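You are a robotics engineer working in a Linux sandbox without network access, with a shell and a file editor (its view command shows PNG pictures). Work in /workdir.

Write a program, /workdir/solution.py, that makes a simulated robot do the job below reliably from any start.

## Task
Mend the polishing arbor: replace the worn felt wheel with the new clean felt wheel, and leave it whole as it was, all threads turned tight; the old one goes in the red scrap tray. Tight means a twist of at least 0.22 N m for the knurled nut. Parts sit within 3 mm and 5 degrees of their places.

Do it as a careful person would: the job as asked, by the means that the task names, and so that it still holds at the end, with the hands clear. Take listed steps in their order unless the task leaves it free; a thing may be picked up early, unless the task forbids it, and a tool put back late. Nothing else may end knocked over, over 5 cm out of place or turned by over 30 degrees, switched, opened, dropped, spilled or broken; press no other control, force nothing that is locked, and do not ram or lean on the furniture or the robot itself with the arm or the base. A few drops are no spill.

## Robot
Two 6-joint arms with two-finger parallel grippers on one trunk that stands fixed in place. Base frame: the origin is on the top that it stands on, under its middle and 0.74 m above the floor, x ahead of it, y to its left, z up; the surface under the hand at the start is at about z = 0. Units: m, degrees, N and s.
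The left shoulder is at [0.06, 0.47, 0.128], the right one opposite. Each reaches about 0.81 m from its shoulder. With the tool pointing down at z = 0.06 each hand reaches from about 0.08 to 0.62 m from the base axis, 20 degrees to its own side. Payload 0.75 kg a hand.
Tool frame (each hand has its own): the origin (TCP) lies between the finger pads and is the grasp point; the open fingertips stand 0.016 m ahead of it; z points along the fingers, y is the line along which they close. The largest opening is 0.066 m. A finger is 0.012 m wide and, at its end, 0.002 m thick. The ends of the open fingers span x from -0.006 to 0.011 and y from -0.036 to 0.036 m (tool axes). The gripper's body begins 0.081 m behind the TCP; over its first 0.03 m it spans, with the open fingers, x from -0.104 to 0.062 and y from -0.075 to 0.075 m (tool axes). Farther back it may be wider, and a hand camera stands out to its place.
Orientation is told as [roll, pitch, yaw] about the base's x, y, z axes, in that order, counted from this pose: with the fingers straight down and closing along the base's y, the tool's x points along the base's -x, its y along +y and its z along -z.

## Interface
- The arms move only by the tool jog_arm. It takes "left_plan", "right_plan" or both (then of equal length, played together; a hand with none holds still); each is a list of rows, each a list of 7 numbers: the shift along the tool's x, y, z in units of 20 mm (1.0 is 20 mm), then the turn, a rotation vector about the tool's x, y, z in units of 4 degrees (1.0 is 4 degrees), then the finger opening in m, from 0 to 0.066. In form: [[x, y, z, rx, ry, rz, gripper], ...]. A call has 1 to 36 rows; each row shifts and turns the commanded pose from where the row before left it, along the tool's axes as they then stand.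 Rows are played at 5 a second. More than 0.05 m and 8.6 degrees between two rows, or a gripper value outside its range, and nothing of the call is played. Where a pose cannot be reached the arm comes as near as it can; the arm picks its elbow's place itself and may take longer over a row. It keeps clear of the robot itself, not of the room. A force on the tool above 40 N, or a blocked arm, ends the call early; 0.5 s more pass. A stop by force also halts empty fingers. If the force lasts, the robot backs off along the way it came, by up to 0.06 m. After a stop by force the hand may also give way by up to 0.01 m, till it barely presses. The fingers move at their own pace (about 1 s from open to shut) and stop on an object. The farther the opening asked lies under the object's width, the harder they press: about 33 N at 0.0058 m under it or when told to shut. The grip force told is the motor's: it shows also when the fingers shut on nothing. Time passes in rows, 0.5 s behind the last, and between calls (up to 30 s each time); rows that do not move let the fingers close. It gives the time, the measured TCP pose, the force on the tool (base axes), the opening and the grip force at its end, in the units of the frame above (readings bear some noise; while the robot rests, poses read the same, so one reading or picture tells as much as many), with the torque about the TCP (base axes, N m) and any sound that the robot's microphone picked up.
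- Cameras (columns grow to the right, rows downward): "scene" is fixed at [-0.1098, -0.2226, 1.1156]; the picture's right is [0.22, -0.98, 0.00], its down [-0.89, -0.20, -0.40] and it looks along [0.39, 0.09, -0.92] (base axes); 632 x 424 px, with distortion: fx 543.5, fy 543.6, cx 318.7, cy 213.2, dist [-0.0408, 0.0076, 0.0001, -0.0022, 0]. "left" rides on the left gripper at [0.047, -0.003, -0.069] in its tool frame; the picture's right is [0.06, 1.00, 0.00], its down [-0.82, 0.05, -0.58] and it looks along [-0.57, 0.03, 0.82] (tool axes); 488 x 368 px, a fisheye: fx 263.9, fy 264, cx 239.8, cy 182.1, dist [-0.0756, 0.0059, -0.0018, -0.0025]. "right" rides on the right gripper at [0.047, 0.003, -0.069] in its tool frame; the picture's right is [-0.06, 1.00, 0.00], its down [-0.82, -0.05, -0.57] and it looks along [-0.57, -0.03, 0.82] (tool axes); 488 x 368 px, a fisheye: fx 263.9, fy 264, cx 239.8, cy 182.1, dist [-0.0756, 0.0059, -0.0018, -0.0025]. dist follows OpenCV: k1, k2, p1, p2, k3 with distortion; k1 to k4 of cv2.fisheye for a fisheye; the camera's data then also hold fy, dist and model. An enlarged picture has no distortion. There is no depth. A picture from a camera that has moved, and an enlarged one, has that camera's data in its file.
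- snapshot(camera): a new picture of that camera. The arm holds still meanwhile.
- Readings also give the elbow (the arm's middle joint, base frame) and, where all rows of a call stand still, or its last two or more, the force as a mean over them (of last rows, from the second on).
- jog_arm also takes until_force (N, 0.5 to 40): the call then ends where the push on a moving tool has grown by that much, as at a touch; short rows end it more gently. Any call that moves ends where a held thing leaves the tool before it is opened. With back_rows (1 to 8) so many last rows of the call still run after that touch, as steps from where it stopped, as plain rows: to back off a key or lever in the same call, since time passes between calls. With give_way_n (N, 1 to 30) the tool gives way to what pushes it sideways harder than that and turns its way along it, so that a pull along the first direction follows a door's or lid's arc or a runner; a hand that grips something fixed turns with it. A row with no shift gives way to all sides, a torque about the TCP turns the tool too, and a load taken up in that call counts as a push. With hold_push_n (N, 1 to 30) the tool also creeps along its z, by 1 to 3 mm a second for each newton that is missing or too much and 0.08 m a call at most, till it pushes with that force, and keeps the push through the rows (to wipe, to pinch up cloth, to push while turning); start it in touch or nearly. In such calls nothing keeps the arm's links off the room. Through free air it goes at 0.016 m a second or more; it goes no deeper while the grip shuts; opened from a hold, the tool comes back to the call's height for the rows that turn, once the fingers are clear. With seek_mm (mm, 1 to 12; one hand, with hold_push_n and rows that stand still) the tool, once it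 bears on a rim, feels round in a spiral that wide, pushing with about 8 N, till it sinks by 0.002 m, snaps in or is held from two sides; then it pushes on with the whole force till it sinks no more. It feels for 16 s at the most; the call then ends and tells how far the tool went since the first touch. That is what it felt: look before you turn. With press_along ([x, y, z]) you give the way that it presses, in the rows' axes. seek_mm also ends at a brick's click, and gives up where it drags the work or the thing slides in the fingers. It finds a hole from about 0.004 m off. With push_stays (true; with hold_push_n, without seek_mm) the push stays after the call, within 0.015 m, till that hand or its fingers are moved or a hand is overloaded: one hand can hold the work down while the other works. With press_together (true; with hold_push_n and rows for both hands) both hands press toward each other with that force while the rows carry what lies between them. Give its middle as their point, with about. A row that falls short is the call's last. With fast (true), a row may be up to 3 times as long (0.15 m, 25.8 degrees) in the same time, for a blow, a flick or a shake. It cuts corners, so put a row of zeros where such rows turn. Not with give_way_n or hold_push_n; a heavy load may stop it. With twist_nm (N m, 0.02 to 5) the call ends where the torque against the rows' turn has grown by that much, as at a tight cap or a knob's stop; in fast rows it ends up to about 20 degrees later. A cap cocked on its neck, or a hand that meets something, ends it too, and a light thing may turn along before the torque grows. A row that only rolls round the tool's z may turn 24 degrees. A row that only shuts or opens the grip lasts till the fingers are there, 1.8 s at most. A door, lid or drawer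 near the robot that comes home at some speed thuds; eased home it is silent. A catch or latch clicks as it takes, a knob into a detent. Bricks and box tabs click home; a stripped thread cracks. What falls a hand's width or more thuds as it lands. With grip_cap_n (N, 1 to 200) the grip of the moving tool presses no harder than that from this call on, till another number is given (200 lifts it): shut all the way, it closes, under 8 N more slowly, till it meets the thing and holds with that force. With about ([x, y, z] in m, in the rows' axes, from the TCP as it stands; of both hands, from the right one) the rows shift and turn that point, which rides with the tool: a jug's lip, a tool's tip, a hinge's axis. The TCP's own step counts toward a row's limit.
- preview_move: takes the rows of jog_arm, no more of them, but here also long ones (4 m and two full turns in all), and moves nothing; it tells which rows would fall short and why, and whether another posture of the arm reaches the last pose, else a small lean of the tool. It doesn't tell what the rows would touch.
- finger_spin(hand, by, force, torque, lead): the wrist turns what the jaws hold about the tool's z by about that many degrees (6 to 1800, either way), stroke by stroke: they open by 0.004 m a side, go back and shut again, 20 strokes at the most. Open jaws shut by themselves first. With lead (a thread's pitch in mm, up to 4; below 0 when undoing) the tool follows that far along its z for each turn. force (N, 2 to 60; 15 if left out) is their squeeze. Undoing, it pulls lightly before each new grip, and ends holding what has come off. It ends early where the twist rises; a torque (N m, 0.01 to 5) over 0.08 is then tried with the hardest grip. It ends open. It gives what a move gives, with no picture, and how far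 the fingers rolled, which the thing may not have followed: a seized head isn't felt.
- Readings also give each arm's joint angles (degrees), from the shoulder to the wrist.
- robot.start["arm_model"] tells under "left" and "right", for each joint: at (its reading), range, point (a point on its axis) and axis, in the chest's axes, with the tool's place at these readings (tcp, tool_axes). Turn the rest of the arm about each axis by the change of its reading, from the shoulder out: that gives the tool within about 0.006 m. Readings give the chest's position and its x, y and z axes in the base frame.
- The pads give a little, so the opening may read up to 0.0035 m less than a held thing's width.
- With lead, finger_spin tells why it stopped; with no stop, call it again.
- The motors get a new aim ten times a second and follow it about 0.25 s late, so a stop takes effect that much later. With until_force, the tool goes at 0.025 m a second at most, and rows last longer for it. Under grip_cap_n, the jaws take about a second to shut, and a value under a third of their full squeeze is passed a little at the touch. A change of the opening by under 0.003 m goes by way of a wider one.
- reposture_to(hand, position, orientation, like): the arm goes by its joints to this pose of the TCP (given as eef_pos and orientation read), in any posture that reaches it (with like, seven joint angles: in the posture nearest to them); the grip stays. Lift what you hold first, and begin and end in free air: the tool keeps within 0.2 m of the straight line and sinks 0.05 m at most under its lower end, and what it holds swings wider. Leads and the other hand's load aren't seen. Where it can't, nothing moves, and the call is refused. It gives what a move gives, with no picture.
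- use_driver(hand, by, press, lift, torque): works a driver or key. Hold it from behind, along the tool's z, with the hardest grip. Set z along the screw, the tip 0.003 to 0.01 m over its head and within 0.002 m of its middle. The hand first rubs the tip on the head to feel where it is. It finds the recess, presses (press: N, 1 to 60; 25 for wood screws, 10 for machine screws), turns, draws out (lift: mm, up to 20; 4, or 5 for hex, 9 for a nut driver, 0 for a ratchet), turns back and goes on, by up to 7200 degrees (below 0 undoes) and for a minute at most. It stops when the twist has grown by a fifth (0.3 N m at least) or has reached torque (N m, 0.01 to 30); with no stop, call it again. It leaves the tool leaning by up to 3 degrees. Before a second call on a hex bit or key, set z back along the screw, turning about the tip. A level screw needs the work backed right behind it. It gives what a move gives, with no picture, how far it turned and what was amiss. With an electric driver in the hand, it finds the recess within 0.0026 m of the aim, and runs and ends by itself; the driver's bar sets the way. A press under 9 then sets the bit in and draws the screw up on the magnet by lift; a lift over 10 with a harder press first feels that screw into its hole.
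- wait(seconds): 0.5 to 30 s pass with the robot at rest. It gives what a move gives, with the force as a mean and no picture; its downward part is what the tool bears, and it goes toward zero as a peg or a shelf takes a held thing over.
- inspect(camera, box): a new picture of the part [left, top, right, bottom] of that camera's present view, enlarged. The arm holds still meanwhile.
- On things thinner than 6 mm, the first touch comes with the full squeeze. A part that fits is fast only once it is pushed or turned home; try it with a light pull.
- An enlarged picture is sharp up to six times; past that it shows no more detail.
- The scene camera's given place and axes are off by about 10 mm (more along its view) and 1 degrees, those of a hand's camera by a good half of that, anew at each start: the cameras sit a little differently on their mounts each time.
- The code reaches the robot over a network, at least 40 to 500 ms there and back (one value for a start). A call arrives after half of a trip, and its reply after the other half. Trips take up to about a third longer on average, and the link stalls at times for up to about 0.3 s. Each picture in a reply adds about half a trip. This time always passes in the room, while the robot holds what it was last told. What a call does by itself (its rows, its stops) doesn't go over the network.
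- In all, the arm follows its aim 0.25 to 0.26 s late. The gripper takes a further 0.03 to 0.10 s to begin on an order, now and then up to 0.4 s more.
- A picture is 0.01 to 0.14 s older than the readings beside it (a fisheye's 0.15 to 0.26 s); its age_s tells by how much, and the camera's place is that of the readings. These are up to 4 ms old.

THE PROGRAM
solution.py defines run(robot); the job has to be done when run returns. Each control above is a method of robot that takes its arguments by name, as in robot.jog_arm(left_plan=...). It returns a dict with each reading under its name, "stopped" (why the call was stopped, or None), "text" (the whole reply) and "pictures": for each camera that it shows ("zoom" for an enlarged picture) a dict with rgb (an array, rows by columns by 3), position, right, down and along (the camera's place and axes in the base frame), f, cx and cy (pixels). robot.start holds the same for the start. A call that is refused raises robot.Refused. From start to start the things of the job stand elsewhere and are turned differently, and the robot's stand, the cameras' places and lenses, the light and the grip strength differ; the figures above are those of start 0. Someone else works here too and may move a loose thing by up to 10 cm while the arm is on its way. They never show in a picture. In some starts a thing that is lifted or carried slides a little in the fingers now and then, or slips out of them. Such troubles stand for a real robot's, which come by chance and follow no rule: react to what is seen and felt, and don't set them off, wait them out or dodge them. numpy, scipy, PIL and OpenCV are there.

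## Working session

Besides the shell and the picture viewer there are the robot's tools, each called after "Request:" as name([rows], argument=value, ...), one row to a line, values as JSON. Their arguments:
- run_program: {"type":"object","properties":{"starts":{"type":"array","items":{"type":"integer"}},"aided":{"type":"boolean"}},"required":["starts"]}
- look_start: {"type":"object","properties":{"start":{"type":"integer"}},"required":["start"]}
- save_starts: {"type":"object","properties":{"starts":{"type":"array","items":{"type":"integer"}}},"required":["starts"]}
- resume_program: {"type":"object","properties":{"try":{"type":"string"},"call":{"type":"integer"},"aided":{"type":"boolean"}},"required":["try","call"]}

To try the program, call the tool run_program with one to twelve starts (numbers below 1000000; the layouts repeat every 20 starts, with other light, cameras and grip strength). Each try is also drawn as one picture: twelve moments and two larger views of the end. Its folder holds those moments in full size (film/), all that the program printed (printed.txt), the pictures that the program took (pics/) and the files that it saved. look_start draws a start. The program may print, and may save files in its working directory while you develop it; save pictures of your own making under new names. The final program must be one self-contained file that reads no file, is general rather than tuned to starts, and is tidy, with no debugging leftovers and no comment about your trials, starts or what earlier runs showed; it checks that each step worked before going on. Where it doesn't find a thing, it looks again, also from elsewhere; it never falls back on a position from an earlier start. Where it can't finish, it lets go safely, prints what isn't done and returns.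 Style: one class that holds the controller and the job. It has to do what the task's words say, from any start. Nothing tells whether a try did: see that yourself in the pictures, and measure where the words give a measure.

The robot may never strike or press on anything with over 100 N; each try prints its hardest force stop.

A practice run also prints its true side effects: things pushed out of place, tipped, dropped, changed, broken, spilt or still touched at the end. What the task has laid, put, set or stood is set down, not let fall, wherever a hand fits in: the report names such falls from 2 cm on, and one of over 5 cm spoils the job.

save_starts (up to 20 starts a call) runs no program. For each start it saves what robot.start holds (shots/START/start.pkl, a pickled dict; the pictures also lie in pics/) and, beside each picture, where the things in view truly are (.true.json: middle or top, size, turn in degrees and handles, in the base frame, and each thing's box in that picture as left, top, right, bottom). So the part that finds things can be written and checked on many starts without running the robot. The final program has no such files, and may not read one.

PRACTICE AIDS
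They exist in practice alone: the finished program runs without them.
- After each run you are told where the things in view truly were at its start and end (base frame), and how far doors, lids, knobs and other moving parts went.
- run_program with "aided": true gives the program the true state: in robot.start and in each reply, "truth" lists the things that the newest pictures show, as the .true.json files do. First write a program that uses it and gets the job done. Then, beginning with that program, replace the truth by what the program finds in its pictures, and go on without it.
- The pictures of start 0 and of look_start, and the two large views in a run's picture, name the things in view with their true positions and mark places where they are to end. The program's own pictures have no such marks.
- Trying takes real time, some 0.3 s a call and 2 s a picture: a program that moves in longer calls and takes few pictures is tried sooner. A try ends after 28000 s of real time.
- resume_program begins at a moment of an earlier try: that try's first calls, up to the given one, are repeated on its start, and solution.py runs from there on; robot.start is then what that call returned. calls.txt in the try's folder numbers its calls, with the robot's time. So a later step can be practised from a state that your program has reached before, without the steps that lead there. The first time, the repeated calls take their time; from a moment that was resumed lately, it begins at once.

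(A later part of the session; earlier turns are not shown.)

```bash
cd /workdir; cat dev/p1_head.py
```

```text
"""Replace the felt wheel of a polishing arbor.

The arms' readings are only a rough guide, so every fine move is steered by fitting the
parts' outlines to a hand camera's picture.  Lengths are in metres, angles in radians.
"""
from collections import namedtuple
from itertools import product
from types import SimpleNamespace

import cv2
import numpy as np
from scipy.ndimage import gaussian_filter
from scipy.spatial.transform import Rotation

inv, norm, rad = np.linalg.inv, np.linalg.norm, np.radians

# The robot
HANDS = ("left", "right")
OTHER = dict(zip(HANDS, HANDS[::-1]))
JOINTS = [0, 1, 3, 4, 5, 6]
DOWN = np.diag([-1.0, 1.0, -1.0])
UP = np.array([0.0, 0.0, 1.0])
OPEN = 0.066
TIP = 0.016
PAD = np.array([0.001, 0, 0.009])     # the middle of the grip, in the tool's frame
REACH = 0.555                         # from shoulder to wrist, short of a straight elbow
BODY = (-0.104, -0.075, -0.25), (0.075, 0.075, -0.06)  # the gripper's body, in the tool's frame
LEANS = rad(np.arange(0, 46, 2))
SWINGS = rad(sorted(range(-90, 91, 10), key=abs))
ROOM = 0.014                          # what a finger needs beside it
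CLEAR = 0.19                          # the TCP's height on the way from place to place
LOOKOUTS = [("left", (0.2, 0.12, 0.28)), ("right", (0.2, -0.12, 0.28)),
            ("left", (0.2, 0.3, 0.28)), ("right", (0.2, -0.3, 0.28))]
# A finger's outline as the hand camera sees it; y counts from the finger's inner face.
FINGER = np.array([[13.9, 13.2, -10], [8.8, 1.5, 16], [8.8, -0.1, 16],
                   [-1.2, -0.1, 16], [-10.7, 2.5, -10]]) / 1000

# The parts
FLANGE_TOP, WHEEL_HEIGHT, FELT_HEIGHT, NUT_HEIGHT, KNURL = 0.073, 0.044, 0.029, 0.017, 0.0125
NUT_SEAT = FLANGE_TOP + WHEEL_HEIGHT
STUD_TOP, THREAD = 0.128, 0.010
WHEEL_RADIUS, NUT_RADIUS, BOSS_RADIUS, HOLE_RADIUS = 0.05, 0.0208, 0.0163, 0.00635
PIN_OFFSET, PIN_HEIGHT = 0.0165, 0.010
STROKE = rad(288)                     # one turn of the wrist
LEAD = 0.00175 * STROKE / (2 * np.pi)  # and how far it moves the nut
TIGHT = 0.34                          # N m, well over the 0.22 that is asked for

# The bench
BENCH = np.mgrid[0:0.5:25j, -0.5:0.5:50j, 0:0:1j].reshape(3, -1).T
WOOD = np.array([140.0, 113.0, 81.0])  # its colour, by which pictures are balanced
GLARE = 240                           # brighter pixels have lost their colour


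class Trouble(Exception):
    """A step did not work and cannot be put right."""


class OutOfReach(Trouble):
    """A hand cannot get at the work."""


class Setback(Exception):
    """A step did not work this time, and can be begun again."""


# ---------------------------------------------------------------- poses

def pose(position=(0, 0, 0), axes=np.eye(3)):
    T = np.eye(4)
    T[:3, :3], T[:3, 3] = axes, position
    return T


def turn(vector):
    return Rotation.from_rotvec(vector).as_matrix()


def turn_vector(axes):
    return Rotation.from_matrix(axes).as_rotvec()


def yawed(angle):
    return turn(UP * angle)


def apply(T, points):
    return np.asarray(points) @ T[:3, :3].T + T[:3, 3]


def raised(T, height):
    return pose(UP * height) @ T


def difference(A, B):
    """The shift and turn, in base axes, that take pose B to pose A."""
    return np.r_[A[:3, 3] - B[:3, 3], turn_vector(A[:3, :3] @ B[:3, :3].T)]


def nudged(T, change):
    return pose(T[:3, 3] + change[:3], turn(change[3:]) @ T[:3, :3])


def wrap(angle, period=2 * np.pi):
    return (angle + period / 2) % period - period / 2


def yaw_of(axes):
    """The share of a rotation that is about the vertical."""
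    q = Rotation.from_matrix(axes).as_quat()
    return wrap(2 * np.arctan2(q[2], q[3]))


def tilt_of(T):
    return np.arccos(np.clip(T[2, 2], -1, 1))


def askew(T):
    return tilt_of(T) > rad(10)


def levelled(T):
    return pose(T[:3, 3], yawed(yaw_of(T[:3, :3])))


def tool_axes(yaw, lean=0.0):
    """Fingers down, then leant about their closing line so that the wrist falls back."""
    return yawed(yaw) @ turn([0, -lean, 0]) @ DOWN


# ---------------------------------------------------------------- shapes

# A convex outline.  tint: how the colour changes from outside to inside (None: anyhow).
# An outline with a colour is a solid body, and hides those listed after it.
# Only its points above a given height are fitted.
Outline = namedtuple("Outline", "name points tint colour weight above", defaults=(None, None, 1.0, -1.0))
DARKER, BRIGHTER, BLUER = (-0.6, -0.6, -0.6), (0, 0, 1), (-1, 0, 1)


def rings(*profile, centre=(0, 0), count=60):
    angle = np.linspace(0, 2 * np.pi, count, endpoint=False)
    return np.vstack([np.c_[centre[0] + r * np.cos(angle), centre[1] + r * np.sin(angle),
                            np.full(count, z)] for r, z in profile])


def slab(x, y, corner, *heights):
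    return np.array([[sx * a, sy * b, z] for z in heights for sx in (1, -1) for sy in (1, -1)
                     for a, b in ((x, y - corner), (x - corner, y))])


def placed(shape, T):
    return [part._replace(points=apply(T, part.points)) for part in shape]


def mirroring(shape):
    """A steel thing's shape when it is askew, and takes on the colour of what it mirrors."""
    return [part._replace(colour="unpainted") if part.colour == "grey" else part for part in shape]


def points_of(shape):
    return np.vstack([part.points for part in shape])


NUT = [Outline("hole", rings((HOLE_RADIUS, NUT_HEIGHT - 0.0005))),
       Outline("face", rings((NUT_RADIUS, NUT_HEIGHT)), None, "grey"),
       Outline("knurl", rings((0.021, 0.004), (0.021, NUT_HEIGHT)), None, "any", 0.0),
       Outline("foot", rings((BOSS_RADIUS, 0)), weight=0.0)]
UPTURNED_NUT = [Outline("boss", rings((BOSS_RADIUS, NUT_HEIGHT))),
                Outline("face", rings((NUT_RADIUS, KNURL), (BOSS_RADIUS, NUT_HEIGHT - 0.0005)), None, "grey")]
HUB_HOLES = [Outline("bore", rings((0.0083, WHEEL_HEIGHT)), DARKER)] + [
    Outline("pin hole", rings((0.0036, WHEEL_HEIGHT), centre=(x, 0), count=24), DARKER)
    for x in (PIN_OFFSET, -PIN_OFFSET)]
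HUB = Outline("hub", rings((0.0239, FELT_HEIGHT), (0.0239, WHEEL_HEIGHT)), BLUER, "blue")
FELT = Outline("felt", rings((0.0466, 0), (WHEEL_RADIUS, 0.0034), (WHEEL_RADIUS, 0.0256),
                             (0.0466, FELT_HEIGHT)), None, "dark")
WORN_WHEEL = [HUB, FELT]
CLEAN_WHEEL = [HUB, FELT._replace(tint=BRIGHTER, colour="pale")]
PLATE = [Outline("screw", rings((0.0057, 0.012), (0.0057, 0.016), centre=(x, y), count=24),
                 (0, -1, -1)) for x in (0.043, -0.043) for y in (0.058, -0.058)] + [
    Outline("plate", np.vstack([slab(0.0599, 0.0748, 0.012, 0, 0.011),
                                slab(0.0589, 0.0738, 0.012, 0.012)]), (-1, 1, 0), "teal", 1.0, 0.008)]
STUD = Outline("stud", rings((0.0057, NUT_SEAT), (0.0057, STUD_TOP - 0.0007), (0.005, STUD_TOP)),
               DARKER, "any")
SPINDLE = [STUD, Outline("shaft", rings((0.008, FLANGE_TOP), (0.008, 0.115)), None, "any", 0.0),
           Outline("flange", rings((0.0301, FLANGE_TOP)), None, "grey"),
           Outline("housing", rings((0.034, 0.012), (0.034, 0.042), (0.03, FLANGE_TOP)), None, "any", 0.0)]
TRAY = [Outline("tray", slab(0.085, 0.08, 0.005, 0.002, 0.03), (1, -1, -1), "red")]

# marker: the part whose colour gives the thing away; floor: the height that the fingertips
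# come down to; width: the gap between the fingers that hold it; perches: heights at which
# it can rest on the spindle.
Thing = namedtuple("Thing", "shape marker floor width perches", defaults=(None, None, ()))
WHEEL = "hub", FELT_HEIGHT + 0.003, 0.0465, (FLANGE_TOP, FLANGE_TOP + 0.02, NUT_SEAT)
THINGS = {"nut": Thing(NUT, "face", 0.004, 0.0405, (NUT_SEAT + THREAD, NUT_SEAT)),
          "worn wheel": Thing(WORN_WHEEL, *WHEEL),
          "clean wheel": Thing(CLEAN_WHEEL, *WHEEL),
          "tray": Thing(TRAY, "tray")}


# ---------------------------------------------------------------- pictures

def project(view, points):
    p = apply(inv(view.camera), points)
    return p[:, :2] / np.maximum(p[:, 2:], 0.005) * view.f + view.centre


def on_plane(view, pixels, height):
    """The points at this height that show at these pixels."""
    rays = np.insert((np.asarray(pixels) - view.centre) / view.f, 2, 1, axis=-1) @ view.camera[:3, :3].T
    return view.camera[:3, 3] + rays * (height - view.camera[2, 3]) / np.minimum(rays[..., 2:], -1e-3)


def cover(view, bodies, margin=0):
    """The mask of the pixels that these convex bodies cover."""
    mask = np.zeros(view.image.shape[:2], np.uint8)
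    for points in bodies:
        hull = cv2.convexHull(np.clip(project(view, points), -9999, 9999).round().astype(np.int32))
        cv2.fillConvexPoly(mask, hull, 1)
        if margin:
            cv2.polylines(mask, [hull], True, 1, 2 * margin)
    return mask > 0


def balanced(image, wood):
    """A picture in which this colour of the bench has become WOOD; what is overexposed stays white."""
    gains = (WOOD / wood).astype(np.float32)
    return np.minimum(image * gains, GLARE * gains.min())


def colours(image):
    """Masks of the colours that tell the things apart."""
    r, g, b = cv2.GaussianBlur(image, (0, 0), 0.7).transpose(2, 0, 1)
    total = r + g + b + 30
    red = (r - np.maximum(g, b)) / total > 0.25
    wood = ((r - b) / total > 0.1) & ((r - g) / total > 0.03) & (total > 130) & ~red
    plain = (abs(r - b) / total < 0.09) & (abs(r - g) / total < 0.04)
    blue = (b - np.maximum(r, g)) / total > 0.12
    teal = ((g - r) / total > 0.05) & ((b - g) / total < 0.06)
    return dict(red=red, wood=wood, blue=blue, teal=teal, unpainted=~(red | blue | teal),
                pale=plain & (b > 85), dark=plain & (b <= 85), grey=plain, any=total > 0)


def prepare(view):
    """Add a picture's colour masks to it, sharp and softened."""
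    view.colours = colours(view.image)
    view.patches = {name: cv2.GaussianBlur(mask * np.float32(60), (0, 0), 2)
                    for name, mask in view.colours.items()}
    view.patches["pale"] = view.patches["dark"] = view.patches["grey"]  # shadows are no edges
    view.colours["grey"] &= ~view.glare
    return view


def blobs(mask, least=12):
    """The middle and the area of each of a mask's patches, the largest first."""
    _, _, stats, middles = cv2.connectedComponentsWithStats(mask.astype(np.uint8))
    area = stats[1:, cv2.CC_STAT_AREA]
    return [(middles[i + 1], area[i]) for i in np.argsort(-area)[:12] if area[i] >= least]


def showing(view, points):
    """The rows and columns of those points that are in the picture and not hidden."""
    pixels = project(view, points)
    column, row = pixels[((pixels >= 0) & (pixels < view.hidden.shape[::-1])).all(axis=1)].astype(int).T
    seen = ~view.hidden[row, column]
    return row[seen], column[seen]


def bareness(view, spot):
    """The share of the bench around a spot that shows bare wood, or the lamp's glare on it."""
    pixels = showing(view, rings((0.02, 0), (0.04, 0), (0.06, 0), centre=spot, count=24))
    return (view.colours["wood"][pixels] | view.glare[pixels]).sum() / max(len(pixels[0]), 12)


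def trace(view, part, T):
    """Evenly spread points on a part's outline, with its outward normals in the picture."""
    pixels = project(view, apply(T, part.points))
    if part.name == "finger":
        a, b = np.arange(len(pixels) - 1), np.arange(1, len(pixels))
    else:
        a = cv2.convexHull(pixels.astype(np.float32), returnPoints=False)[:, 0]
        b = np.roll(a, -1)
    along = pixels[b] - pixels[a]
    length = norm(along, axis=1) + 1e-9
    ends = np.r_[0, np.cumsum(length)]
    count = int(np.clip(ends[-1] / 4, 16, 240))
    s = (np.arange(count) + 0.5) * ends[-1] / count
    k = np.searchsorted(ends, s) - 1
    share = ((s - ends[k]) / length[k])[:, None]
    return (part.points[a[k]] * (1 - share) + part.points[b[k]] * share,
            along[k, ::-1] * [1, -1] / length[k, None], ends[-1])


def find_edges(image, pixels, normals, tint, reach):
    """How far along each normal the best edge lies, and how strong it is."""
    s = np.arange(-reach - 1, reach + 1.01, 0.5)
    grid = (pixels[:, None] + normals[:, None] * s[None, :, None]).astype(np.float32)
    values = np.atleast_3d(cv2.remap(image, grid[..., 0], grid[..., 1], cv2.INTER_LINEAR,
                                     borderMode=cv2.BORDER_REPLICATE))
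    step = values[:, :-2] - values[:, 2:]
    step = norm(step, axis=2) if tint is None else step @ np.array(tint, float)
    s = s[1:-1]
    k = np.argmax((step * np.exp(-0.5 * (s / reach) ** 2))[:, 1:-1], axis=1) + 1
    before, peak, after = (step[np.arange(len(k)), k + i] for i in (-1, 0, 1))
    fine = np.clip((before - after) / np.minimum(before - 2 * peak + after, -1e-6), -2, 2) / 4
    return s[k] + fine, np.where((peak >= before) & (peak >= after), peak, 0)


def match(view, shape, T, reach, rough):
    """Pair a shape's visible outline points with edges: if rough, those of colour patches."""
    hidden, size = view.hidden.copy(), np.array(view.image.shape[1::-1])
    found = []
    for part in shape:
        if part.colour not in (None, "any") if rough else part.weight:
            points, normals, length = trace(view, part, T)
            pixels = project(view, apply(T, points))
            column, row = np.clip(pixels, 0, size - 1).astype(int).T
            seen = ((pixels > 3) & (pixels < size - 4)).all(axis=1) & ~hidden[row, column]
            seen &= points[:, 2] > part.above
            image, tint = (view.patches[part.colour], [1]) if rough else (view.image, part.tint)
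            offset, strength = find_edges(image, pixels, normals, tint, min(reach, max(2, length / 8)))
            found.append([x[seen] for x in (
                points, normals, pixels + normals * offset[:, None],
                (part.weight or 0.3) * (strength > 3), np.full(len(seen), part.name))])
        if part.colour:
            hidden |= cover(view, [apply(T, part.points)], 2)
    return [np.concatenate(x) for x in zip(*found)]


def regions(view, shape, T):
    """The pixels in which each solid part of a shape shows."""
    hidden, masks = view.hidden.copy(), {}
    for part in shape:
        if part.colour:
            masks[part.name] = cover(view, [apply(T, part.points)]) & ~hidden
            hidden |= masks[part.name]
    return masks


def fit(view, shape, guess, reach, slack, by_colour=False):
    """Fit a shape's outlines to a picture, starting from a guess at its pose.

    slack is how far the guess may be off in place, tilt and yaw.  The result holds the pose,
    score (the share of the visible outline that lies on edges), scores (the same for each
    part) and fill (the least share of any part that has the right colour).
    """
    middle = pose(UP * points_of(shape)[:, 2].max())
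    prior = 1 / np.array([slack[0]] * 3 + [slack[1]] * 2 + [slack[2]]) ** 2
    T = guess
    for reach in [r for r in (reach, reach, 0.7 * reach, 0.5 * reach) if r > 6] + [6, 5, 4, 3, 2.5]:
        points, normals, edges, weights, names = match(view, shape, T, reach, by_colour and reach > 6)
        scale = reach / (3 if reach > 6 else 5)
        for _ in range(4):
            world = apply(T, points)
            p = apply(inv(view.camera), world)
            miss = ((project(view, world) - edges) * normals).sum(axis=1)
            slope = np.c_[normals, -(normals * p[:, :2]).sum(axis=1) / p[:, 2]]
            slope = slope * view.f / p[:, 2:] @ view.camera[:3, :3].T
            J = np.c_[slope, np.cross(world - (T @ middle)[:3, 3], slope)]
            w = weights / (scale ** 2 + miss ** 2)
            change = np.linalg.solve(
                J.T @ (J * w[:, None]) + np.diag(prior),
                J.T @ (w * miss) + prior * difference(T @ middle, guess @ middle))
            T = nudged(T @ middle, -change) @ inv(middle)
    good = (abs(miss) < np.maximum(1, 0.0002 * view.f / p[:, 2])) & (weights > 0)
    masks = regions(view, shape, T)
    fills = [view.colours[part.colour][masks[part.name]].mean()
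             for part in shape if part.colour and masks[part.name].sum() > 12]
    return SimpleNamespace(
        pose=T, score=good.sum() / max(len(good), 30), fill=min(fills, default=0),
        scores={part.name: good[names == part.name].sum() / max(sum(names == part.name), 15)
                for part in shape})


def best_of(results):
    return max(results, key=lambda result: result.score)


def register(view, shape, guess, slack):
    """The best fit from several beginnings: by colour and by edges, with a long reach and a short."""
    rough = fit(view, shape, guess, 30, slack, by_colour=True)
    starts = (guess, 30), (guess, 6), (pose(rough.pose[:3, 3], guess[:3, :3]), 15)
    return best_of([rough] + [fit(view, shape, *start, slack) for start in starts])


def convincing(view, result):
    """Whether a fit shows the thing.  The nut is known by its hole or, upturned, by its boss."""
    return (result.score > (0.35 if view.name == "scene" else 0.5) and result.fill > 0.35
            and result.scores.get("hole", 1) > 0.15 and result.scores.get("boss", 1) > 0.45)


def turned_to_holes(view, T):
    """A wheel's pose, turned about its axis so that the pin holes lie on the darkest spots."""
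    def brightness(T):
        pixels = project(view, apply(T, points_of(HUB_HOLES[1:]) * 0.7 + 0.3 * np.repeat(
            [part.points.mean(axis=0) for part in HUB_HOLES[1:]], 24, axis=0)))
        return cv2.remap(view.image[..., 2], *pixels.T[:, None].astype(np.float32), cv2.INTER_LINEAR).mean()
    return min((T @ pose(axes=yawed(angle)) for angle in rad(np.arange(-90, 90, 2))), key=brightness)


def candidates(view, shape, guess, marker):
    """The guess, slid over the bench so that the marker part covers each patch of its colour."""
    part = next(part for part in shape if part.name == marker)
    top = part.points[part.points[:, 2] == part.points[:, 2].max()].mean(axis=0)
    height = apply(guess, top)[2]
    for blob, area in blobs(view.colours[part.colour] & ~view.hidden):
        T = pose(on_plane(view, blob, height) - apply(guess, top)) @ guess
        rows, columns = np.nonzero(regions(view, shape, T)[marker])
        if 0.35 < area / (len(rows) + 1) < 2.5:
            yield pose(on_plane(view, blob, height)
                       - on_plane(view, (columns.mean(), rows.mean()), height)) @ T


def edge_field(view, blur):
    """A picture's edges as complex numbers: up to 1 in size, at twice the angle of the normal."""
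    across, down = (cv2.Sobel(view.image, cv2.CV_32F, *order, scale=1 / 8) for order in ((1, 0), (0, 1)))
    field = ((across + 1j * down) ** 2).sum(axis=2)
    field *= ~view.hidden / (abs(field) + 12)
    return gaussian_filter(field, blur), gaussian_filter(abs(field), blur)


def nut_likeness(view, field, middles, axes, profile):
    """How well the nut's face, hole and far rim lie on edges, with its face at each of these middles."""
    spokes = rings((1, 0), count=20) @ axes.T
    points = middles[:, None] + rings(*profile, count=20) @ axes.T
    pixels = (project(view, points.reshape(-1, 3)) @ [1, 1j]).reshape(-1, 3, 20)
    along = np.roll(pixels, 1, axis=2) - np.roll(pixels, -1, axis=2)
    edges = field[np.clip(pixels.imag + 0.5, 0, field.shape[0] - 1).astype(int),
                  np.clip(pixels.real + 0.5, 0, field.shape[1] - 1).astype(int)]
    hits = -(edges * along.conj() / along).real
    hits[:, 2] *= 2 * ((view.camera[:3, 3] - middles) @ spokes.T > 0)
    return hits.mean(axis=2) @ [1, 0.6, 0.8] + 0.6 * hits.mean(axis=2).min(axis=1)


def stray_nuts(view, zones, count=3):
    """The likeliest poses of a nut that may lie at any tilt, found by its edges alone.

    A zone holds a centre for the nut's face, a level radius about it, and the tilts to try there.
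    """
    field, (bent, edgy) = edge_field(view, 0.8)[0], edge_field(view, 3)
    bare = gaussian_filter(view.colours["unpainted"] * 1.0, 7) > 0.7
    seeds = 2 * np.argwhere(((edgy - abs(bent) > 0.1) & bare)[::2, ::2])[:, ::-1]
    profiles = [[(radius, 0), (HOLE_RADIUS, 0), (NUT_RADIUS, -depth)]
                for radius, depth in ((NUT_RADIUS, KNURL), (BOSS_RADIUS, NUT_HEIGHT))]
    found = []
    for centre, radius, tilts in zones:
        middles = on_plane(view, seeds, centre[2])
        middles = middles[norm(middles - centre, axis=1) < radius]
        sights = view.camera[:3, 3] - middles
        for tilt in tilts:
            for heading in np.linspace(0, 2 * np.pi, 1 + tilt // 3, endpoint=False):
                axes = yawed(heading) @ turn([0, rad(tilt), 0])
                facing = middles[sights @ axes[:, 2] > 0.25 * norm(sights, axis=1)]
                for profile in profiles if len(facing) else []:
                    likeness = nut_likeness(view, field, facing, axes, profile)
                    found += [(likeness[i], facing[i], axes) for i in np.argsort(-likeness)[:3]]
    found.sort(key=lambda guess: -guess[0])
    while found and count:
        _, middle, axes = found[0]
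        yield pose(middle, axes) @ pose(-NUT_HEIGHT * UP)
        apart = norm(project(view, [guess[1] for guess in found]) - project(view, [middle]), axis=1)
        found, count = [guess for guess, gap in zip(found, apart) if gap > 12], count - 1
```

```bash
cd /workdir; cat dev/p2_ctrl.py
```

```text
class ArborJob:
    """Drives both arms and carries out the repair."""

    def __init__(self, robot):
        self.robot = robot
        self.now = robot.start
        self.at_rest = True
        self.lenses = {name: {k: v for k, v in picture.items() if k != "rgb"}
                       | {"size": picture["rgb"].shape[1::-1]}
                       for name, picture in robot.start["pictures"].items()}
        self.woods = {}               # the bench's colour as each camera sees it
        self.scene = self.camera_pose(self.lenses["scene"])
        self.places = {}              # the poses of the things that are not in a hand
        self.stack = {"nut": NUT_SEAT, "worn wheel": FLANGE_TOP}  # what is on the spindle, how high
        self.seat = None              # a wheel's pose on the flange, with its holes on the pins
        self.upturned = False         # whether the nut last showed its underside
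        self.bench = None             # a picture of the whole bench
        self.arms = {}
        for hand in HANDS:
            model = robot.start["arm_model"][hand]
            chest = np.array(robot.start["chest position"])
            self.arms[hand] = SimpleNamespace(
                zero=rad(model["at"])[JOINTS], limits=rad(model["range"])[JOINTS],
                points=np.array(model["point"])[JOINTS] + chest,
                axes=np.array(model["axis"])[JOINTS],
                tool=pose(model["tcp"] + chest,
                          Rotation.from_matrix(np.transpose(model["tool_axes"])).as_matrix()),
                mount=inv(self.reading(hand)) @ self.camera_pose(self.lenses[hand]),
                command=self.reading(hand), opening=OPEN,
                load=None,            # the thing that it is handling
                held=None,            # that thing's pose in the tool's frame, while it is gripped
                sag=np.zeros(6),      # by how much each joint's command has to lead it at rest
                error=np.zeros(6))    # from the tool's pose as read to its pose as seen

    # ------------------------------------------------------------ readings and the arm's model

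    def reading(self, hand):
        angles = Rotation.from_euler("xyz", self.now[hand + "_orientation"], degrees=True)
        return pose(self.now[hand + "_eef_pos"], angles.as_matrix() @ DOWN)

    def tool(self, hand):
        """The tool's pose, corrected by what the hand's camera last saw."""
        return nudged(self.reading(hand), self.arms[hand].error)

    def joints(self, hand):
        return rad(self.now[hand + "_joint angles"])[JOINTS]

    def gap(self, hand):
        return self.now[hand + "_finger_gap"]

    def push(self, hand):
        """The upward force on the tool."""
        return self.now[hand + "_contact_force"][2]

    def twist(self, hand):
        """The torque that resists a clockwise turn of the tool."""
        return -self.reading(hand)[:3, 2] @ self.now[hand + "_wrist_torque"]

    def stretch(self, hand, T):
        """How far the wrist is from the shoulder with the tool at this pose."""
        return norm(apply(T, [0, 0, -0.2]) - self.arms[hand].points[1])

    def bearing(self, hand, position):
        """The direction and the level distance from the hand's shoulder."""
        x, y = (position - self.arms[hand].points[1])[:2]
        return np.arctan2(y, x), np.hypot(x, y)

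    def forward(self, hand, joints):
        """The tool's pose and Jacobian at these joint angles."""
        arm, T, axes, points = self.arms[hand], np.eye(4), [], []
        for axis, point, angle in zip(arm.axes, arm.points, joints - arm.zero):
            axes.append(T[:3, :3] @ axis)
            points.append(apply(T, point))
            R = cv2.Rodrigues(axis * angle)[0]
            T = T @ pose(point - R @ point, R)
        T = T @ arm.tool
        return T, np.c_[np.cross(axes, T[:3, 3] - points), axes].T

    def inverse(self, hand, goal, joints):
        """Joint angles for a pose, found from nearby ones, and the Jacobian there."""
        for _ in range(20):
            T, J = self.forward(hand, joints)
            step = np.linalg.solve(J.T @ J + 1e-6 * np.eye(6), J.T @ difference(goal, T))
            joints = joints + step / max(1, norm(step) / 0.3)
            if norm(step) < 1e-4:
                break
        return joints, J

    def friction(self, hand):
        """How far each joint's command must lead it, beyond its sag, before it moves."""
        reach = self.bearing(hand, self.reading(hand)[:3, 3])[1]
        return rad([0.1, 1.4 * reach, 0.22, 0.15, 0.12, 0.15])

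    # ------------------------------------------------------------ motion

    def path(self, hand, start, goal, count):
        """Poses on a straight line, eased at the ends, turning the way the wrist can."""
        ends = []
        for T in (start, goal):
            axes = T[:3, :3] @ DOWN
            heading = self.bearing(hand, T[:3, 3])[0]
            yaw = heading + wrap(yaw_of(axes) - heading)
            ends.append(np.r_[T[:3, 3], yaw, turn_vector(yawed(-yaw) @ axes)])
        span = ends[1] - ends[0]
        count = int(max(count, np.ceil(1.4 * norm(span[3:]) / rad(7.5))))
        t = np.arange(1, count + 1) / count
        between = ends[0] + np.outer(t - 0.4 * np.sin(2 * np.pi * t) / (2 * np.pi), span)
        return [pose(x[:3], yawed(x[3]) @ turn(x[4:]) @ DOWN) for x in between]

    def play(self, hand, commands, **options):
        """Send commanded poses as rows.  Returns why the arm stopped early, if it did."""
        arm = self.arms[hand]
        for first in range(0, len(commands), 36):
            rows = []
            for T in commands[first:first + 36]:
                step = inv(arm.command) @ T
                rows.append([*map(float, step[:3, 3] / 0.02),
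                             *map(float, turn_vector(step[:3, :3]) / rad(4)), arm.opening])
                arm.command = T
            self.now, self.at_rest = self.robot.jog_arm(**{hand + "_plan": rows}, **options), False
            if self.now["stopped"]:
                arm.command = self.reading(hand)
                break
        if arm.held is not None and abs(self.gap(hand) - THINGS[arm.load].width) > 0.005:
            arm.held = None
            raise Setback(f"the {arm.load} slipped out of the fingers")
        return self.now["stopped"]

    def move(self, hand, goal, speed=0.12, free=True, **options):
        """Go straight to a pose, each joint's command leading it by its sag and friction."""
        arm, start = self.arms[hand], self.reading(hand)
        goal = nudged(goal, -arm.error)
        joints = self.inverse(hand, start, self.joints(hand))[0]
        band, commands = self.friction(hand), []
        path = self.path(hand, start, goal, max(1, np.ceil(5 * norm(difference(goal, start)[:3]) / speed)))
        for T in path:
            ahead, J = self.inverse(hand, T, joints)
            side = np.clip((ahead - joints) * len(path) / rad(0.08), -1, 1)
            commands.append(nudged(T, J @ (arm.sag + side * band)))
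            joints = ahead
        stopped = self.play(hand, commands + commands[-1:] * (len(path) > 3), **options)
        if free and not stopped and self.stretch(hand, goal) < REACH + 0.04:
            short = np.linalg.solve(J.T @ J + 1e-4 * np.eye(6), J.T @ difference(goal, self.reading(hand)))
            arm.sag += 0.6 * np.clip(short, -0.03, 0.03)
        return stopped

    def settle(self, hand, goal, within=0.0005, speed=0.06, tries=8):
        """Move, and correct until the readings are at the pose."""
        for _ in range(tries):
            stopped = self.move(hand, goal, speed)
            miss = difference(goal, self.tool(hand))
            if stopped or (norm(miss[:2]) < within and abs(miss[2]) < 2 * within
                           and norm(miss[3:]) < 20 * within):
                return stopped
        return None

    def grip(self, hand, opening, **options):
        self.arms[hand].opening = float(opening)
        self.play(hand, [self.arms[hand].command] * 3, **options)
        return self.gap(hand)

    # ------------------------------------------------------------ cameras

    @staticmethod
    def camera_pose(lens):
        axes = np.column_stack([lens["right"], lens["down"], lens["along"]])
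        return pose(lens["position"], Rotation.from_matrix(axes).as_matrix())

    def eye(self, name):
        return self.tool(name) @ self.arms[name].mount if name in HANDS else self.scene

    def fingers(self, hand, length=1.0):
        """Both fingers' outlines in the tool's frame."""
        outline = FINGER.copy()
        outline[[0, 4]] += (FINGER[[0, 4]] - FINGER[[1, 3]]) * (length - 1)
        outline[:, 1] += self.gap(hand) / 2
        return [outline[::-1], outline * [1, -1, 1]]

    def look(self, name, points=None):
        """An undistorted picture, enlarged to hold the given points."""
        if not self.at_rest:  # pictures lag behind the readings
            self.now, self.at_rest = self.robot.wait(seconds=0.5), True
        lens, camera = self.lenses[name], self.eye(name)
        size = np.array(lens["size"])
        box = np.array([0, 0, *size]) if name == "scene" else np.r_[0.14, 0, 0.86, 0.75] * [*size, *size]
        if points is not None:
            p = apply(inv(camera), points)
            off_axis = norm(p[:, :2], axis=1) + 1e-9
            angle = np.arctan2(off_axis, p[:, 2])
            radius = (angle * (1 + lens["dist"][0] * angle ** 2) if lens["model"] == "fisheye"
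                      else np.tan(np.minimum(angle, 1.2)))
            pixels = p[:, :2] * (lens["f"] * radius / off_axis)[:, None] + [lens["cx"], lens["cy"]]
            low = np.clip(pixels.min(axis=0) - 10, box[:2], box[2:] - 60)
            box = np.r_[low, np.clip(pixels.max(axis=0) + 10, low + 60, box[2:])]
        picture = self.robot.inspect(camera=name, box=[int(x) for x in box])["pictures"]["zoom"]
        image = cv2.GaussianBlur(picture["rgb"].astype(np.float32), (0, 0), 0.8)
        view = SimpleNamespace(name=name, image=image, glare=image.max(axis=2) > GLARE, camera=camera,
                               f=picture["f"], centre=np.array([picture["cx"], picture["cy"]]))
        view.hidden = cover(view, [apply(self.tool(name), finger) for finger in self.fingers(name, 2.6)]
                            if name in HANDS else [], 4)
        if name not in self.woods:
            self.woods[name] = np.median(image[showing(view, BENCH)], axis=0)
        wood = colours(balanced(image, self.woods[name]))["wood"] & ~view.glare
        if wood.mean() > 0.15:
            self.woods[name] = np.median(image[wood], axis=0)
        view.image = balanced(image, self.woods[name])
        return prepare(view)

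    def calibrate(self, hand):
        """Find how the camera really sits on the hand, from the open fingers in its picture."""
        view = self.look(hand, apply(self.tool(hand), np.vstack(self.fingers(hand, 1.3) + [[0.02, 0, TIP]])))
        view.hidden[:] = False
        arm, tool = self.arms[hand], self.tool(hand)
        shape = [Outline("finger", points, (-0.6, -0.6, -0.3)) for points in self.fingers(hand)]
        shifts = (0, 0, 0), (0.006, 0, 0), (-0.006, 0, 0), (0, 0.006, 0), (0, -0.006, 0)
        best = best_of(fit(view, shape, tool @ pose(shift), 30, (0.01, 0.01, 0.01)) for shift in shifts)
        if best.score > 0.7:
            arm.mount = inv(best.pose) @ view.camera
        return best.score > 0.7

    def anchor(self, name, seen, known):
        """Correct a camera's pose so that a thing it has seen is where it is known to be."""
        if name in HANDS:
            self.arms[name].error = difference(known @ inv(seen) @ self.tool(name), self.reading(name))
        else:
            self.scene = known @ inv(seen) @ self.scene
```

```bash
cd /workdir; sed -n 1,340p dev/p3_job.py
```

```text
    # ------------------------------------------------------------ getting about

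    def facing(self, hand, position, lean=0.0):
        return tool_axes(self.bearing(hand, position)[0], lean)

    def suits(self, hand, T, margin=0.0):
        """Whether the hand can work at this pose and rise from it, its body clear of the arbor."""
        middle = apply(inv(T) @ self.places["arbor"], 0.085 * UP)
        return (norm(middle - np.clip(middle, *BODY)) > 0.06 - margin
                and self.stretch(hand, raised(T, 0.07)) < REACH + margin)

    def room(self, name, T):
        """How far the open fingers at this pose keep from the other things that stand up to them."""
        tips, gaps = apply(T, [[0.002, y, TIP] for y in (-0.038, 0.038)]), [ROOM]
        for other in self.places.keys() - {name} if name not in self.stack else []:
            for part in placed(self.thing(other).shape, self.places[other]):
                if part.points[:, 2].max() > tips[:, 2].min() - 0.002:
                    hull = cv2.convexHull(part.points[:, :2].astype(np.float32))
                    depths = [cv2.pointPolygonTest(hull, tip[:2], True) for tip in tips]
                    gaps += [abs(depth) if other == "tray" else -depth for depth in depths]
        return min(gaps)

    def posture(self, position, poses, hands=HANDS, merit=lambda axes: ROOM):
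        """The hand and its most upright axes at a position for which all of poses(hand, axes) suit.

        Of these it takes the first whose merit reaches ROOM, or else the one that comes nearest.
        """
        options, hands = [], sorted(hands, key=lambda hand: self.bearing(hand, position)[1])
        for lean, swing, hand in product(LEANS, SWINGS, hands):
            axes = yawed(swing) @ self.facing(hand, position, lean)
            if all(self.suits(hand, T) for T in poses(hand, axes)):
                options.append((merit(axes), hand, axes))
                if options[-1][0] >= ROOM:
                    break
        if not options:
            raise OutOfReach("the work is out of reach")
        return max(options, key=lambda option: option[0])[1:]

    def travel(self, hand, goal):
        """Go to a pose, by way of a height at which the hand and its load clear the work."""
        here, stations = self.tool(hand), [goal]
        if norm((goal - here)[:2, 3]) > 0.02 or norm(difference(goal, here)[3:]) > rad(15):
            stations[:0] = [raised(T, CLEAR - T[2, 3]) for T in (here, goal) if T[2, 3] < CLEAR - 0.005]
        for T in stations:
            if self.move(hand, T):
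                raise Setback("the hand met something on its way")

    def park(self, hand):
        shoulder = self.arms[hand].points[1]
        position = np.array([shoulder[0] + 0.2, 0.9 * shoulder[1], 0.24])
        if norm(position - self.tool(hand)[:3, 3]) > 0.03:
            self.travel(hand, pose(position, self.facing(hand, position)))

    def roll(self, hand, angle, rise=0.0, step=rad(22), **options):
        """Turn the upright tool anticlockwise about its own axis, rising as it goes."""
        start, count = self.arms[hand].command, max(1, int(np.ceil(abs(angle) / step - 1e-6)))
        return self.play(hand, [start @ pose(-UP * rise * k / count, yawed(-angle * k / count))
                                for k in range(1, count + 1)], **options)

    def wrist_roll(self, hand):
        T = self.reading(hand)
        return wrap(yaw_of(T[:3, :3] @ DOWN) - self.bearing(hand, T[:3, 3])[0])

    # ------------------------------------------------------------ finding things

    def thing(self, name):
        """A thing's description; the arbor's is put together from what is on it."""
        if name != "arbor":
            return THINGS[name]
        if not self.stack:
            return Thing(SPINDLE + PLATE, "plate")
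        shape = [] if "nut" in self.stack else [STUD]
        for part in sorted(self.stack, key=self.stack.get, reverse=True):
            shape += placed(THINGS[part].shape, pose(UP * self.stack[part]))
        return Thing(shape + PLATE, "hub")

    def note(self, name, T):
        """Keep where a loose thing is, or with None that it has been taken up."""
        self.stack.pop(name, None)
        self.places.pop(name, None)
        if T is not None:
            self.places[name] = T
            if norm((T - self.places["arbor"])[:2, 3]) < 0.008:
                self.stack[name] = FLANGE_TOP if abs(T[2, 3] - FLANGE_TOP) < 0.004 else T[2, 3]

    def look_past(self, camera, name, points=None):
        """A picture for finding a thing, in which whatever else the hand holds is masked out."""
        view = self.look(camera, points)
        arm = self.arms.get(camera)
        if arm and arm.held is not None and arm.load != name:
            held = placed(THINGS[arm.load].shape, self.tool(camera) @ arm.held)
            view.hidden |= cover(view, [part.points for part in held], 5)
        return view

    def examine(self, camera, name, guess, slack=(0.02, 0.1, 0.1)):
        """The pose of a thing that is close to where it is expected, or None."""
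        shape, underside = self.thing(name).shape, UPTURNED_NUT
        if name == "nut" and askew(guess):
            shape, underside, slack = mirroring(shape), mirroring(underside), (0.02, 0.3, 0.1)
        view = self.look_past(camera, name, apply(guess, points_of(shape)))
        result = register(view, shape, guess, slack)
        if name.endswith("wheel") and convincing(view, result):
            result = fit(view, HUB_HOLES + shape, turned_to_holes(view, result.pose), 6, slack)
        if name == "nut" and camera in HANDS:
            other = best_of(register(view, underside, T, slack)
                            for T in (guess, result.pose @ pose(UP * (NUT_HEIGHT - KNURL))))
            if convincing(view, other):
                self.upturned, result = True, other
            elif convincing(view, result):
                self.upturned = False
        return result.pose if convincing(view, result) else None

    def nut_zones(self):
        """Where a dropped nut can be: flat or on its rim on the bench, or at any tilt by another thing."""
        zones = [(np.array([-0.1, 0, 0.02]), 0.53, (0, 90))]
        for name in self.places.keys() - {"nut"}:
            radius = norm(points_of(self.thing(name).shape)[:, :2], axis=1).max() + NUT_RADIUS
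            zones += [(self.places[name][:3, 3] + height * UP, radius, (0, 15, 30, 45, 65, 90))
                      for height in (0.025, 0.05)]
        return zones

    def find(self, camera, name, guesses):
        """The pose of a thing that is anywhere in a camera's view at about a guess's height, or None."""
        shape, marker = self.thing(name)[:2]
        view = self.look_past(camera, name)
        reach, slack = (12, (0.02, 0.02, 0.5)) if camera == "scene" else (30, (0.02, 0.1, 0.5))
        yaws = rad([0, 45, 90, 135] if name in ("arbor", "tray") else [0])

        def leads():
            for guess in guesses:
                for start in candidates(view, shape, guess, marker):
                    rough = best_of(fit(view, shape, start @ pose(axes=yawed(yaw)), reach, slack, True)
                                    for yaw in yaws)
                    if rough.fill > 0.3 and rough.score > 0.2:
                        yield rough.pose, guess[2, 3]
            if name == "nut" and camera in HANDS:
                yield from ((T, T[2, 3]) for T in stray_nuts(view, self.nut_zones()))

        for T, height in leads():
            seen = self.examine(camera, name, T, slack)
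            if seen is not None and abs(seen[2, 3] - height) < (0.06 if camera == "scene" else 0.03):
                return seen
        return None

    def observe(self, hand, name, guesses=None):
        """Look from a hand: at a loose thing to learn its place, at the arbor to learn the hand's error."""
        guesses = guesses or [self.places[name]]
        for guess in guesses:
            seen = self.examine(hand, name, guess)
            if seen is not None:
                break
        else:
            seen = self.find(hand, name, guesses)
        if seen is None:
            return False
        if name == "arbor":
            known = self.places[name]
            reversed_ = abs(yaw_of(seen[:3, :3] @ known[:3, :3].T)) > np.pi / 2
            self.anchor(hand, seen @ pose(axes=yawed(np.pi * reversed_)), known)
        else:
            self.note(name, seen)
        return True

    def search(self, name):
        """Find a thing anywhere on the bench: with the scene camera, or else with the hands' own."""
        for hand in HANDS:
            self.park(hand)
        if name in self.stack and self.examine("scene", name, self.places[name]) is not None:
            return
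        for camera, lookout in [("scene", None)] + LOOKOUTS + [("scene", None)]:
            if lookout:
                self.travel(camera, pose(lookout, tool_axes(0)))
            seen = self.find(camera, name, [np.eye(4)])
            eye = self.eye(camera)[:3, 3]
            if lookout:
                self.park(camera)
            if seen is not None:
                foot = eye + (seen[:3, 3] - eye) * eye[2] / (eye[2] - seen[2, 3])
                self.places[name] = pose(foot, levelled(seen)[:3, :3])
                if name != "arbor":
                    self.note(name, seen if lookout else self.places[name])
                elif camera == "scene":
                    self.anchor(camera, seen, self.places[name])
                return
        raise Trouble(f"the {name} is nowhere to be seen")

    def locate(self, hand):
        """See where the thing is that the fingers have just let go of, or lost."""
        name, arbor, here = self.arms[hand].load, self.places["arbor"], self.tool(hand)
        guesses = [self.places[name]] if name in self.places else []
        if norm((here - arbor)[:2, 3]) < 0.1:
            guesses += [raised(arbor, height) for height in THINGS[name].perches]
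        guesses.append(pose(here[:3, 3] * [1, 1, 0]))
        if not self.observe(hand, name, guesses):
            self.move(hand, raised(here, 0.04))
            if not self.observe(hand, name, guesses):
                self.search(name)
        self.arms[hand].load = None

    def free_spots(self, hand):
        """Bare places on the bench, clear of the work and within easy reach, the best first."""
        arbor, spots = self.places["arbor"][:3, 3], []
        keep_off = [(np.zeros(3), 0.2), (arbor, 0.22)] + [(T[:3, 3], 0.18) for T in self.places.values()]
        for x in np.arange(0.08, arbor[0] + 0.03, 0.02):
            for y in np.arange(-0.4, 0.41, 0.02):
                p = np.array([x, y, 0])
                if 0.22 + 0.2 * np.sin(self.placing_lean(hand)) < self.bearing(hand, p)[1] < 0.45:
                    crowding = max(max(room - norm((p - q)[:2]), 0) for q, room in keep_off)
                    spots.append((bareness(self.bench, p) - 10 * crowding - norm(p - arbor), x, y))
        return [np.array([x, y, 0]) for _, x, y in sorted(spots, reverse=True)]

    # ------------------------------------------------------------ handling

    def grasp_pose(self, name, axes, T=None):
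        """The tool's pose for holding a thing that stands at T; axes are for one that stands level."""
        T = self.places[name] if T is None else T
        if name == "nut" and askew(T):  # it is taken about its middle, and stays askew in the fingers
            T = pose(apply(T, UP * NUT_HEIGHT / 2) - 0.012 * UP)
        tips = np.array([[-0.003, 0, TIP], [0.009, 0, TIP]]) @ axes.T
        pad = axes @ PAD
        return (pose(T[:3, 3], T[:3, :3] @ levelled(T)[:3, :3].T)
                @ pose([-pad[0], -pad[1], THINGS[name].floor - tips[:, 2].min()], axes))

    def grasp_merit(self, name, axes):
        """The fingers' room at a grasp, less a penalty if they would not close across the thing."""
        T = self.grasp_pose(name, axes)
        return self.room(name, T) - 0.1 * max(abs(T[:3, 1] @ self.places[name][:3, 2]) - 0.1, 0)

    def placing_lean(self, hand):
        """The lean, within what the hand can do, at which its load lies flattest."""
        x, _, z = self.arms[hand].held[:3, 2]
        return np.clip(wrap(np.arctan2(-x, -z) - rad(15), np.pi) + rad(15), rad(-15), LEANS[-1])

    def placing_pose(self, hand, position):
        """The tool's pose for standing its load at a position."""
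        arm, axes = self.arms[hand], self.facing(hand, position, self.placing_lean(hand))
        points = apply(arm.held, points_of(THINGS[arm.load].shape)) @ axes.T
        return pose(position - np.r_[points[:, :2].mean(axis=0), points[:, 2].min()], axes)

    def approach(self, hand, name, goal, heights):
        """Come down on goal(), a pose by a thing, looking at the thing from each of these heights."""
        self.park(OTHER[hand])
        stage = 0
        for _ in range(10):
            aim = goal()
            for extra in (0, 0.04):
                self.travel(hand, raised(aim, heights[stage] + extra))
                if self.observe(hand, name):
                    stage = stage + 1 if norm((goal() - aim)[:3, 3]) < 0.02 else 0
                    break
            else:
                if name == "arbor":
                    self.arms[hand].error = np.zeros(6)
                    raise Setback("the hand's camera does not show the arbor")
                self.search(name)
                stage = 0
            if stage == len(heights):
                return
        raise Setback(f"the hand could not be brought to the {name}")

    def take_hold(self, hand, name):
        arm = self.arms[hand]
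        arm.load = name
        if abs(self.grip(hand, 0) - THINGS[name].width) > 0.004:
            raise Setback(f"the fingers did not shut on the {name}")
        arm.held = inv(self.tool(hand)) @ self.places[name]

    def check_hold(self, hand):
        """See how the load really sits in the fingers.  Returns whether it could be made out."""
        arm = self.arms[hand]
        seen = self.examine(hand, arm.load, self.tool(hand) @ arm.held)
        if seen is not None:
            arm.held = inv(self.tool(hand)) @ seen
        return seen is not None

    def pick(self, hand, name, axes):
        """Take a thing up, with the tool in axes()."""
        merit = self.grasp_merit(name, axes())

        def goal():
            T = self.grasp_pose(name, axes())
            if not self.suits(hand, T, 0.015) or self.grasp_merit(name, axes()) < merit - 0.008:
                raise Setback(f"the {name} has to be taken another way")
            return T

        self.approach(hand, name, goal, (0.07, 0.03, 0))
        grasp = goal()
        self.settle(hand, grasp)
        self.take_hold(hand, name)
        self.note(name, None)
        if self.move(hand, raised(grasp, 0.07), 0.035, free=False):
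            raise Setback(f"the {name} does not lift")

    def move_aside(self, name, hands=HANDS, spots=None):
        """Take a thing in the way that gets at it best, and set it down in the open."""
        hand, axes = self.posture(self.places[name][:3, 3], lambda _, axes: [self.grasp_pose(name, axes)],
                                  hands, lambda axes: self.grasp_merit(name, axes))
        self.pick(hand, name, lambda: axes)
        self.put_aside(hand, spots)

    def lower(self, hand, goal, push):
        """Come down in steps towards a pose, until the load bears with this force or stalls."""
        heights = [(self.tool(hand) - goal)[2, 3]]
        for height in np.arange(heights[0] - 0.003, -0.025, -0.003):
            stopped = self.move(hand, raised(goal, height), free=False)
            heights.append((self.tool(hand) - goal)[2, 3])
            if stopped or self.push(hand) > push or (len(heights) > 3 and heights[-3] - heights[-1] < 0.0012):
                return
        raise Setback("nothing bears the load")

    def let_go(self, hand):
        """Stop pressing, and open the fingers."""
        self.arms[hand].held = None
        self.move(hand, self.tool(hand), free=False)
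        self.grip(hand, OPEN)

    def release(self, hand):
        """Let go, lift the fingers clear and look where the thing is."""
        self.let_go(hand)
        self.move(hand, raised(self.tool(hand), 0.04), 0.06)
        self.locate(hand)

    def set_down(self, hand, position):
        arm = self.arms[hand]
        self.check_hold(hand)
        goal = self.placing_pose(hand, position)
        self.travel(hand, raised(goal, 0.015))
        self.lower(hand, goal, 9)
        self.note(arm.load, self.tool(hand) @ arm.held)
        self.release(hand)

    def put_aside(self, hand, spots=None):
        """Set the load down on a bare place on the bench."""
        spots = spots or self.free_spots(hand)
        while spots:
            spot = spots[0]
            self.travel(hand, raised(self.placing_pose(hand, spot), 0.07))
            if bareness(self.look_past(hand, "bench"), spot) > 0.8:
                return self.set_down(hand, spot)
            spots = [p for p in spots if norm(p - spot) > 0.1]
```

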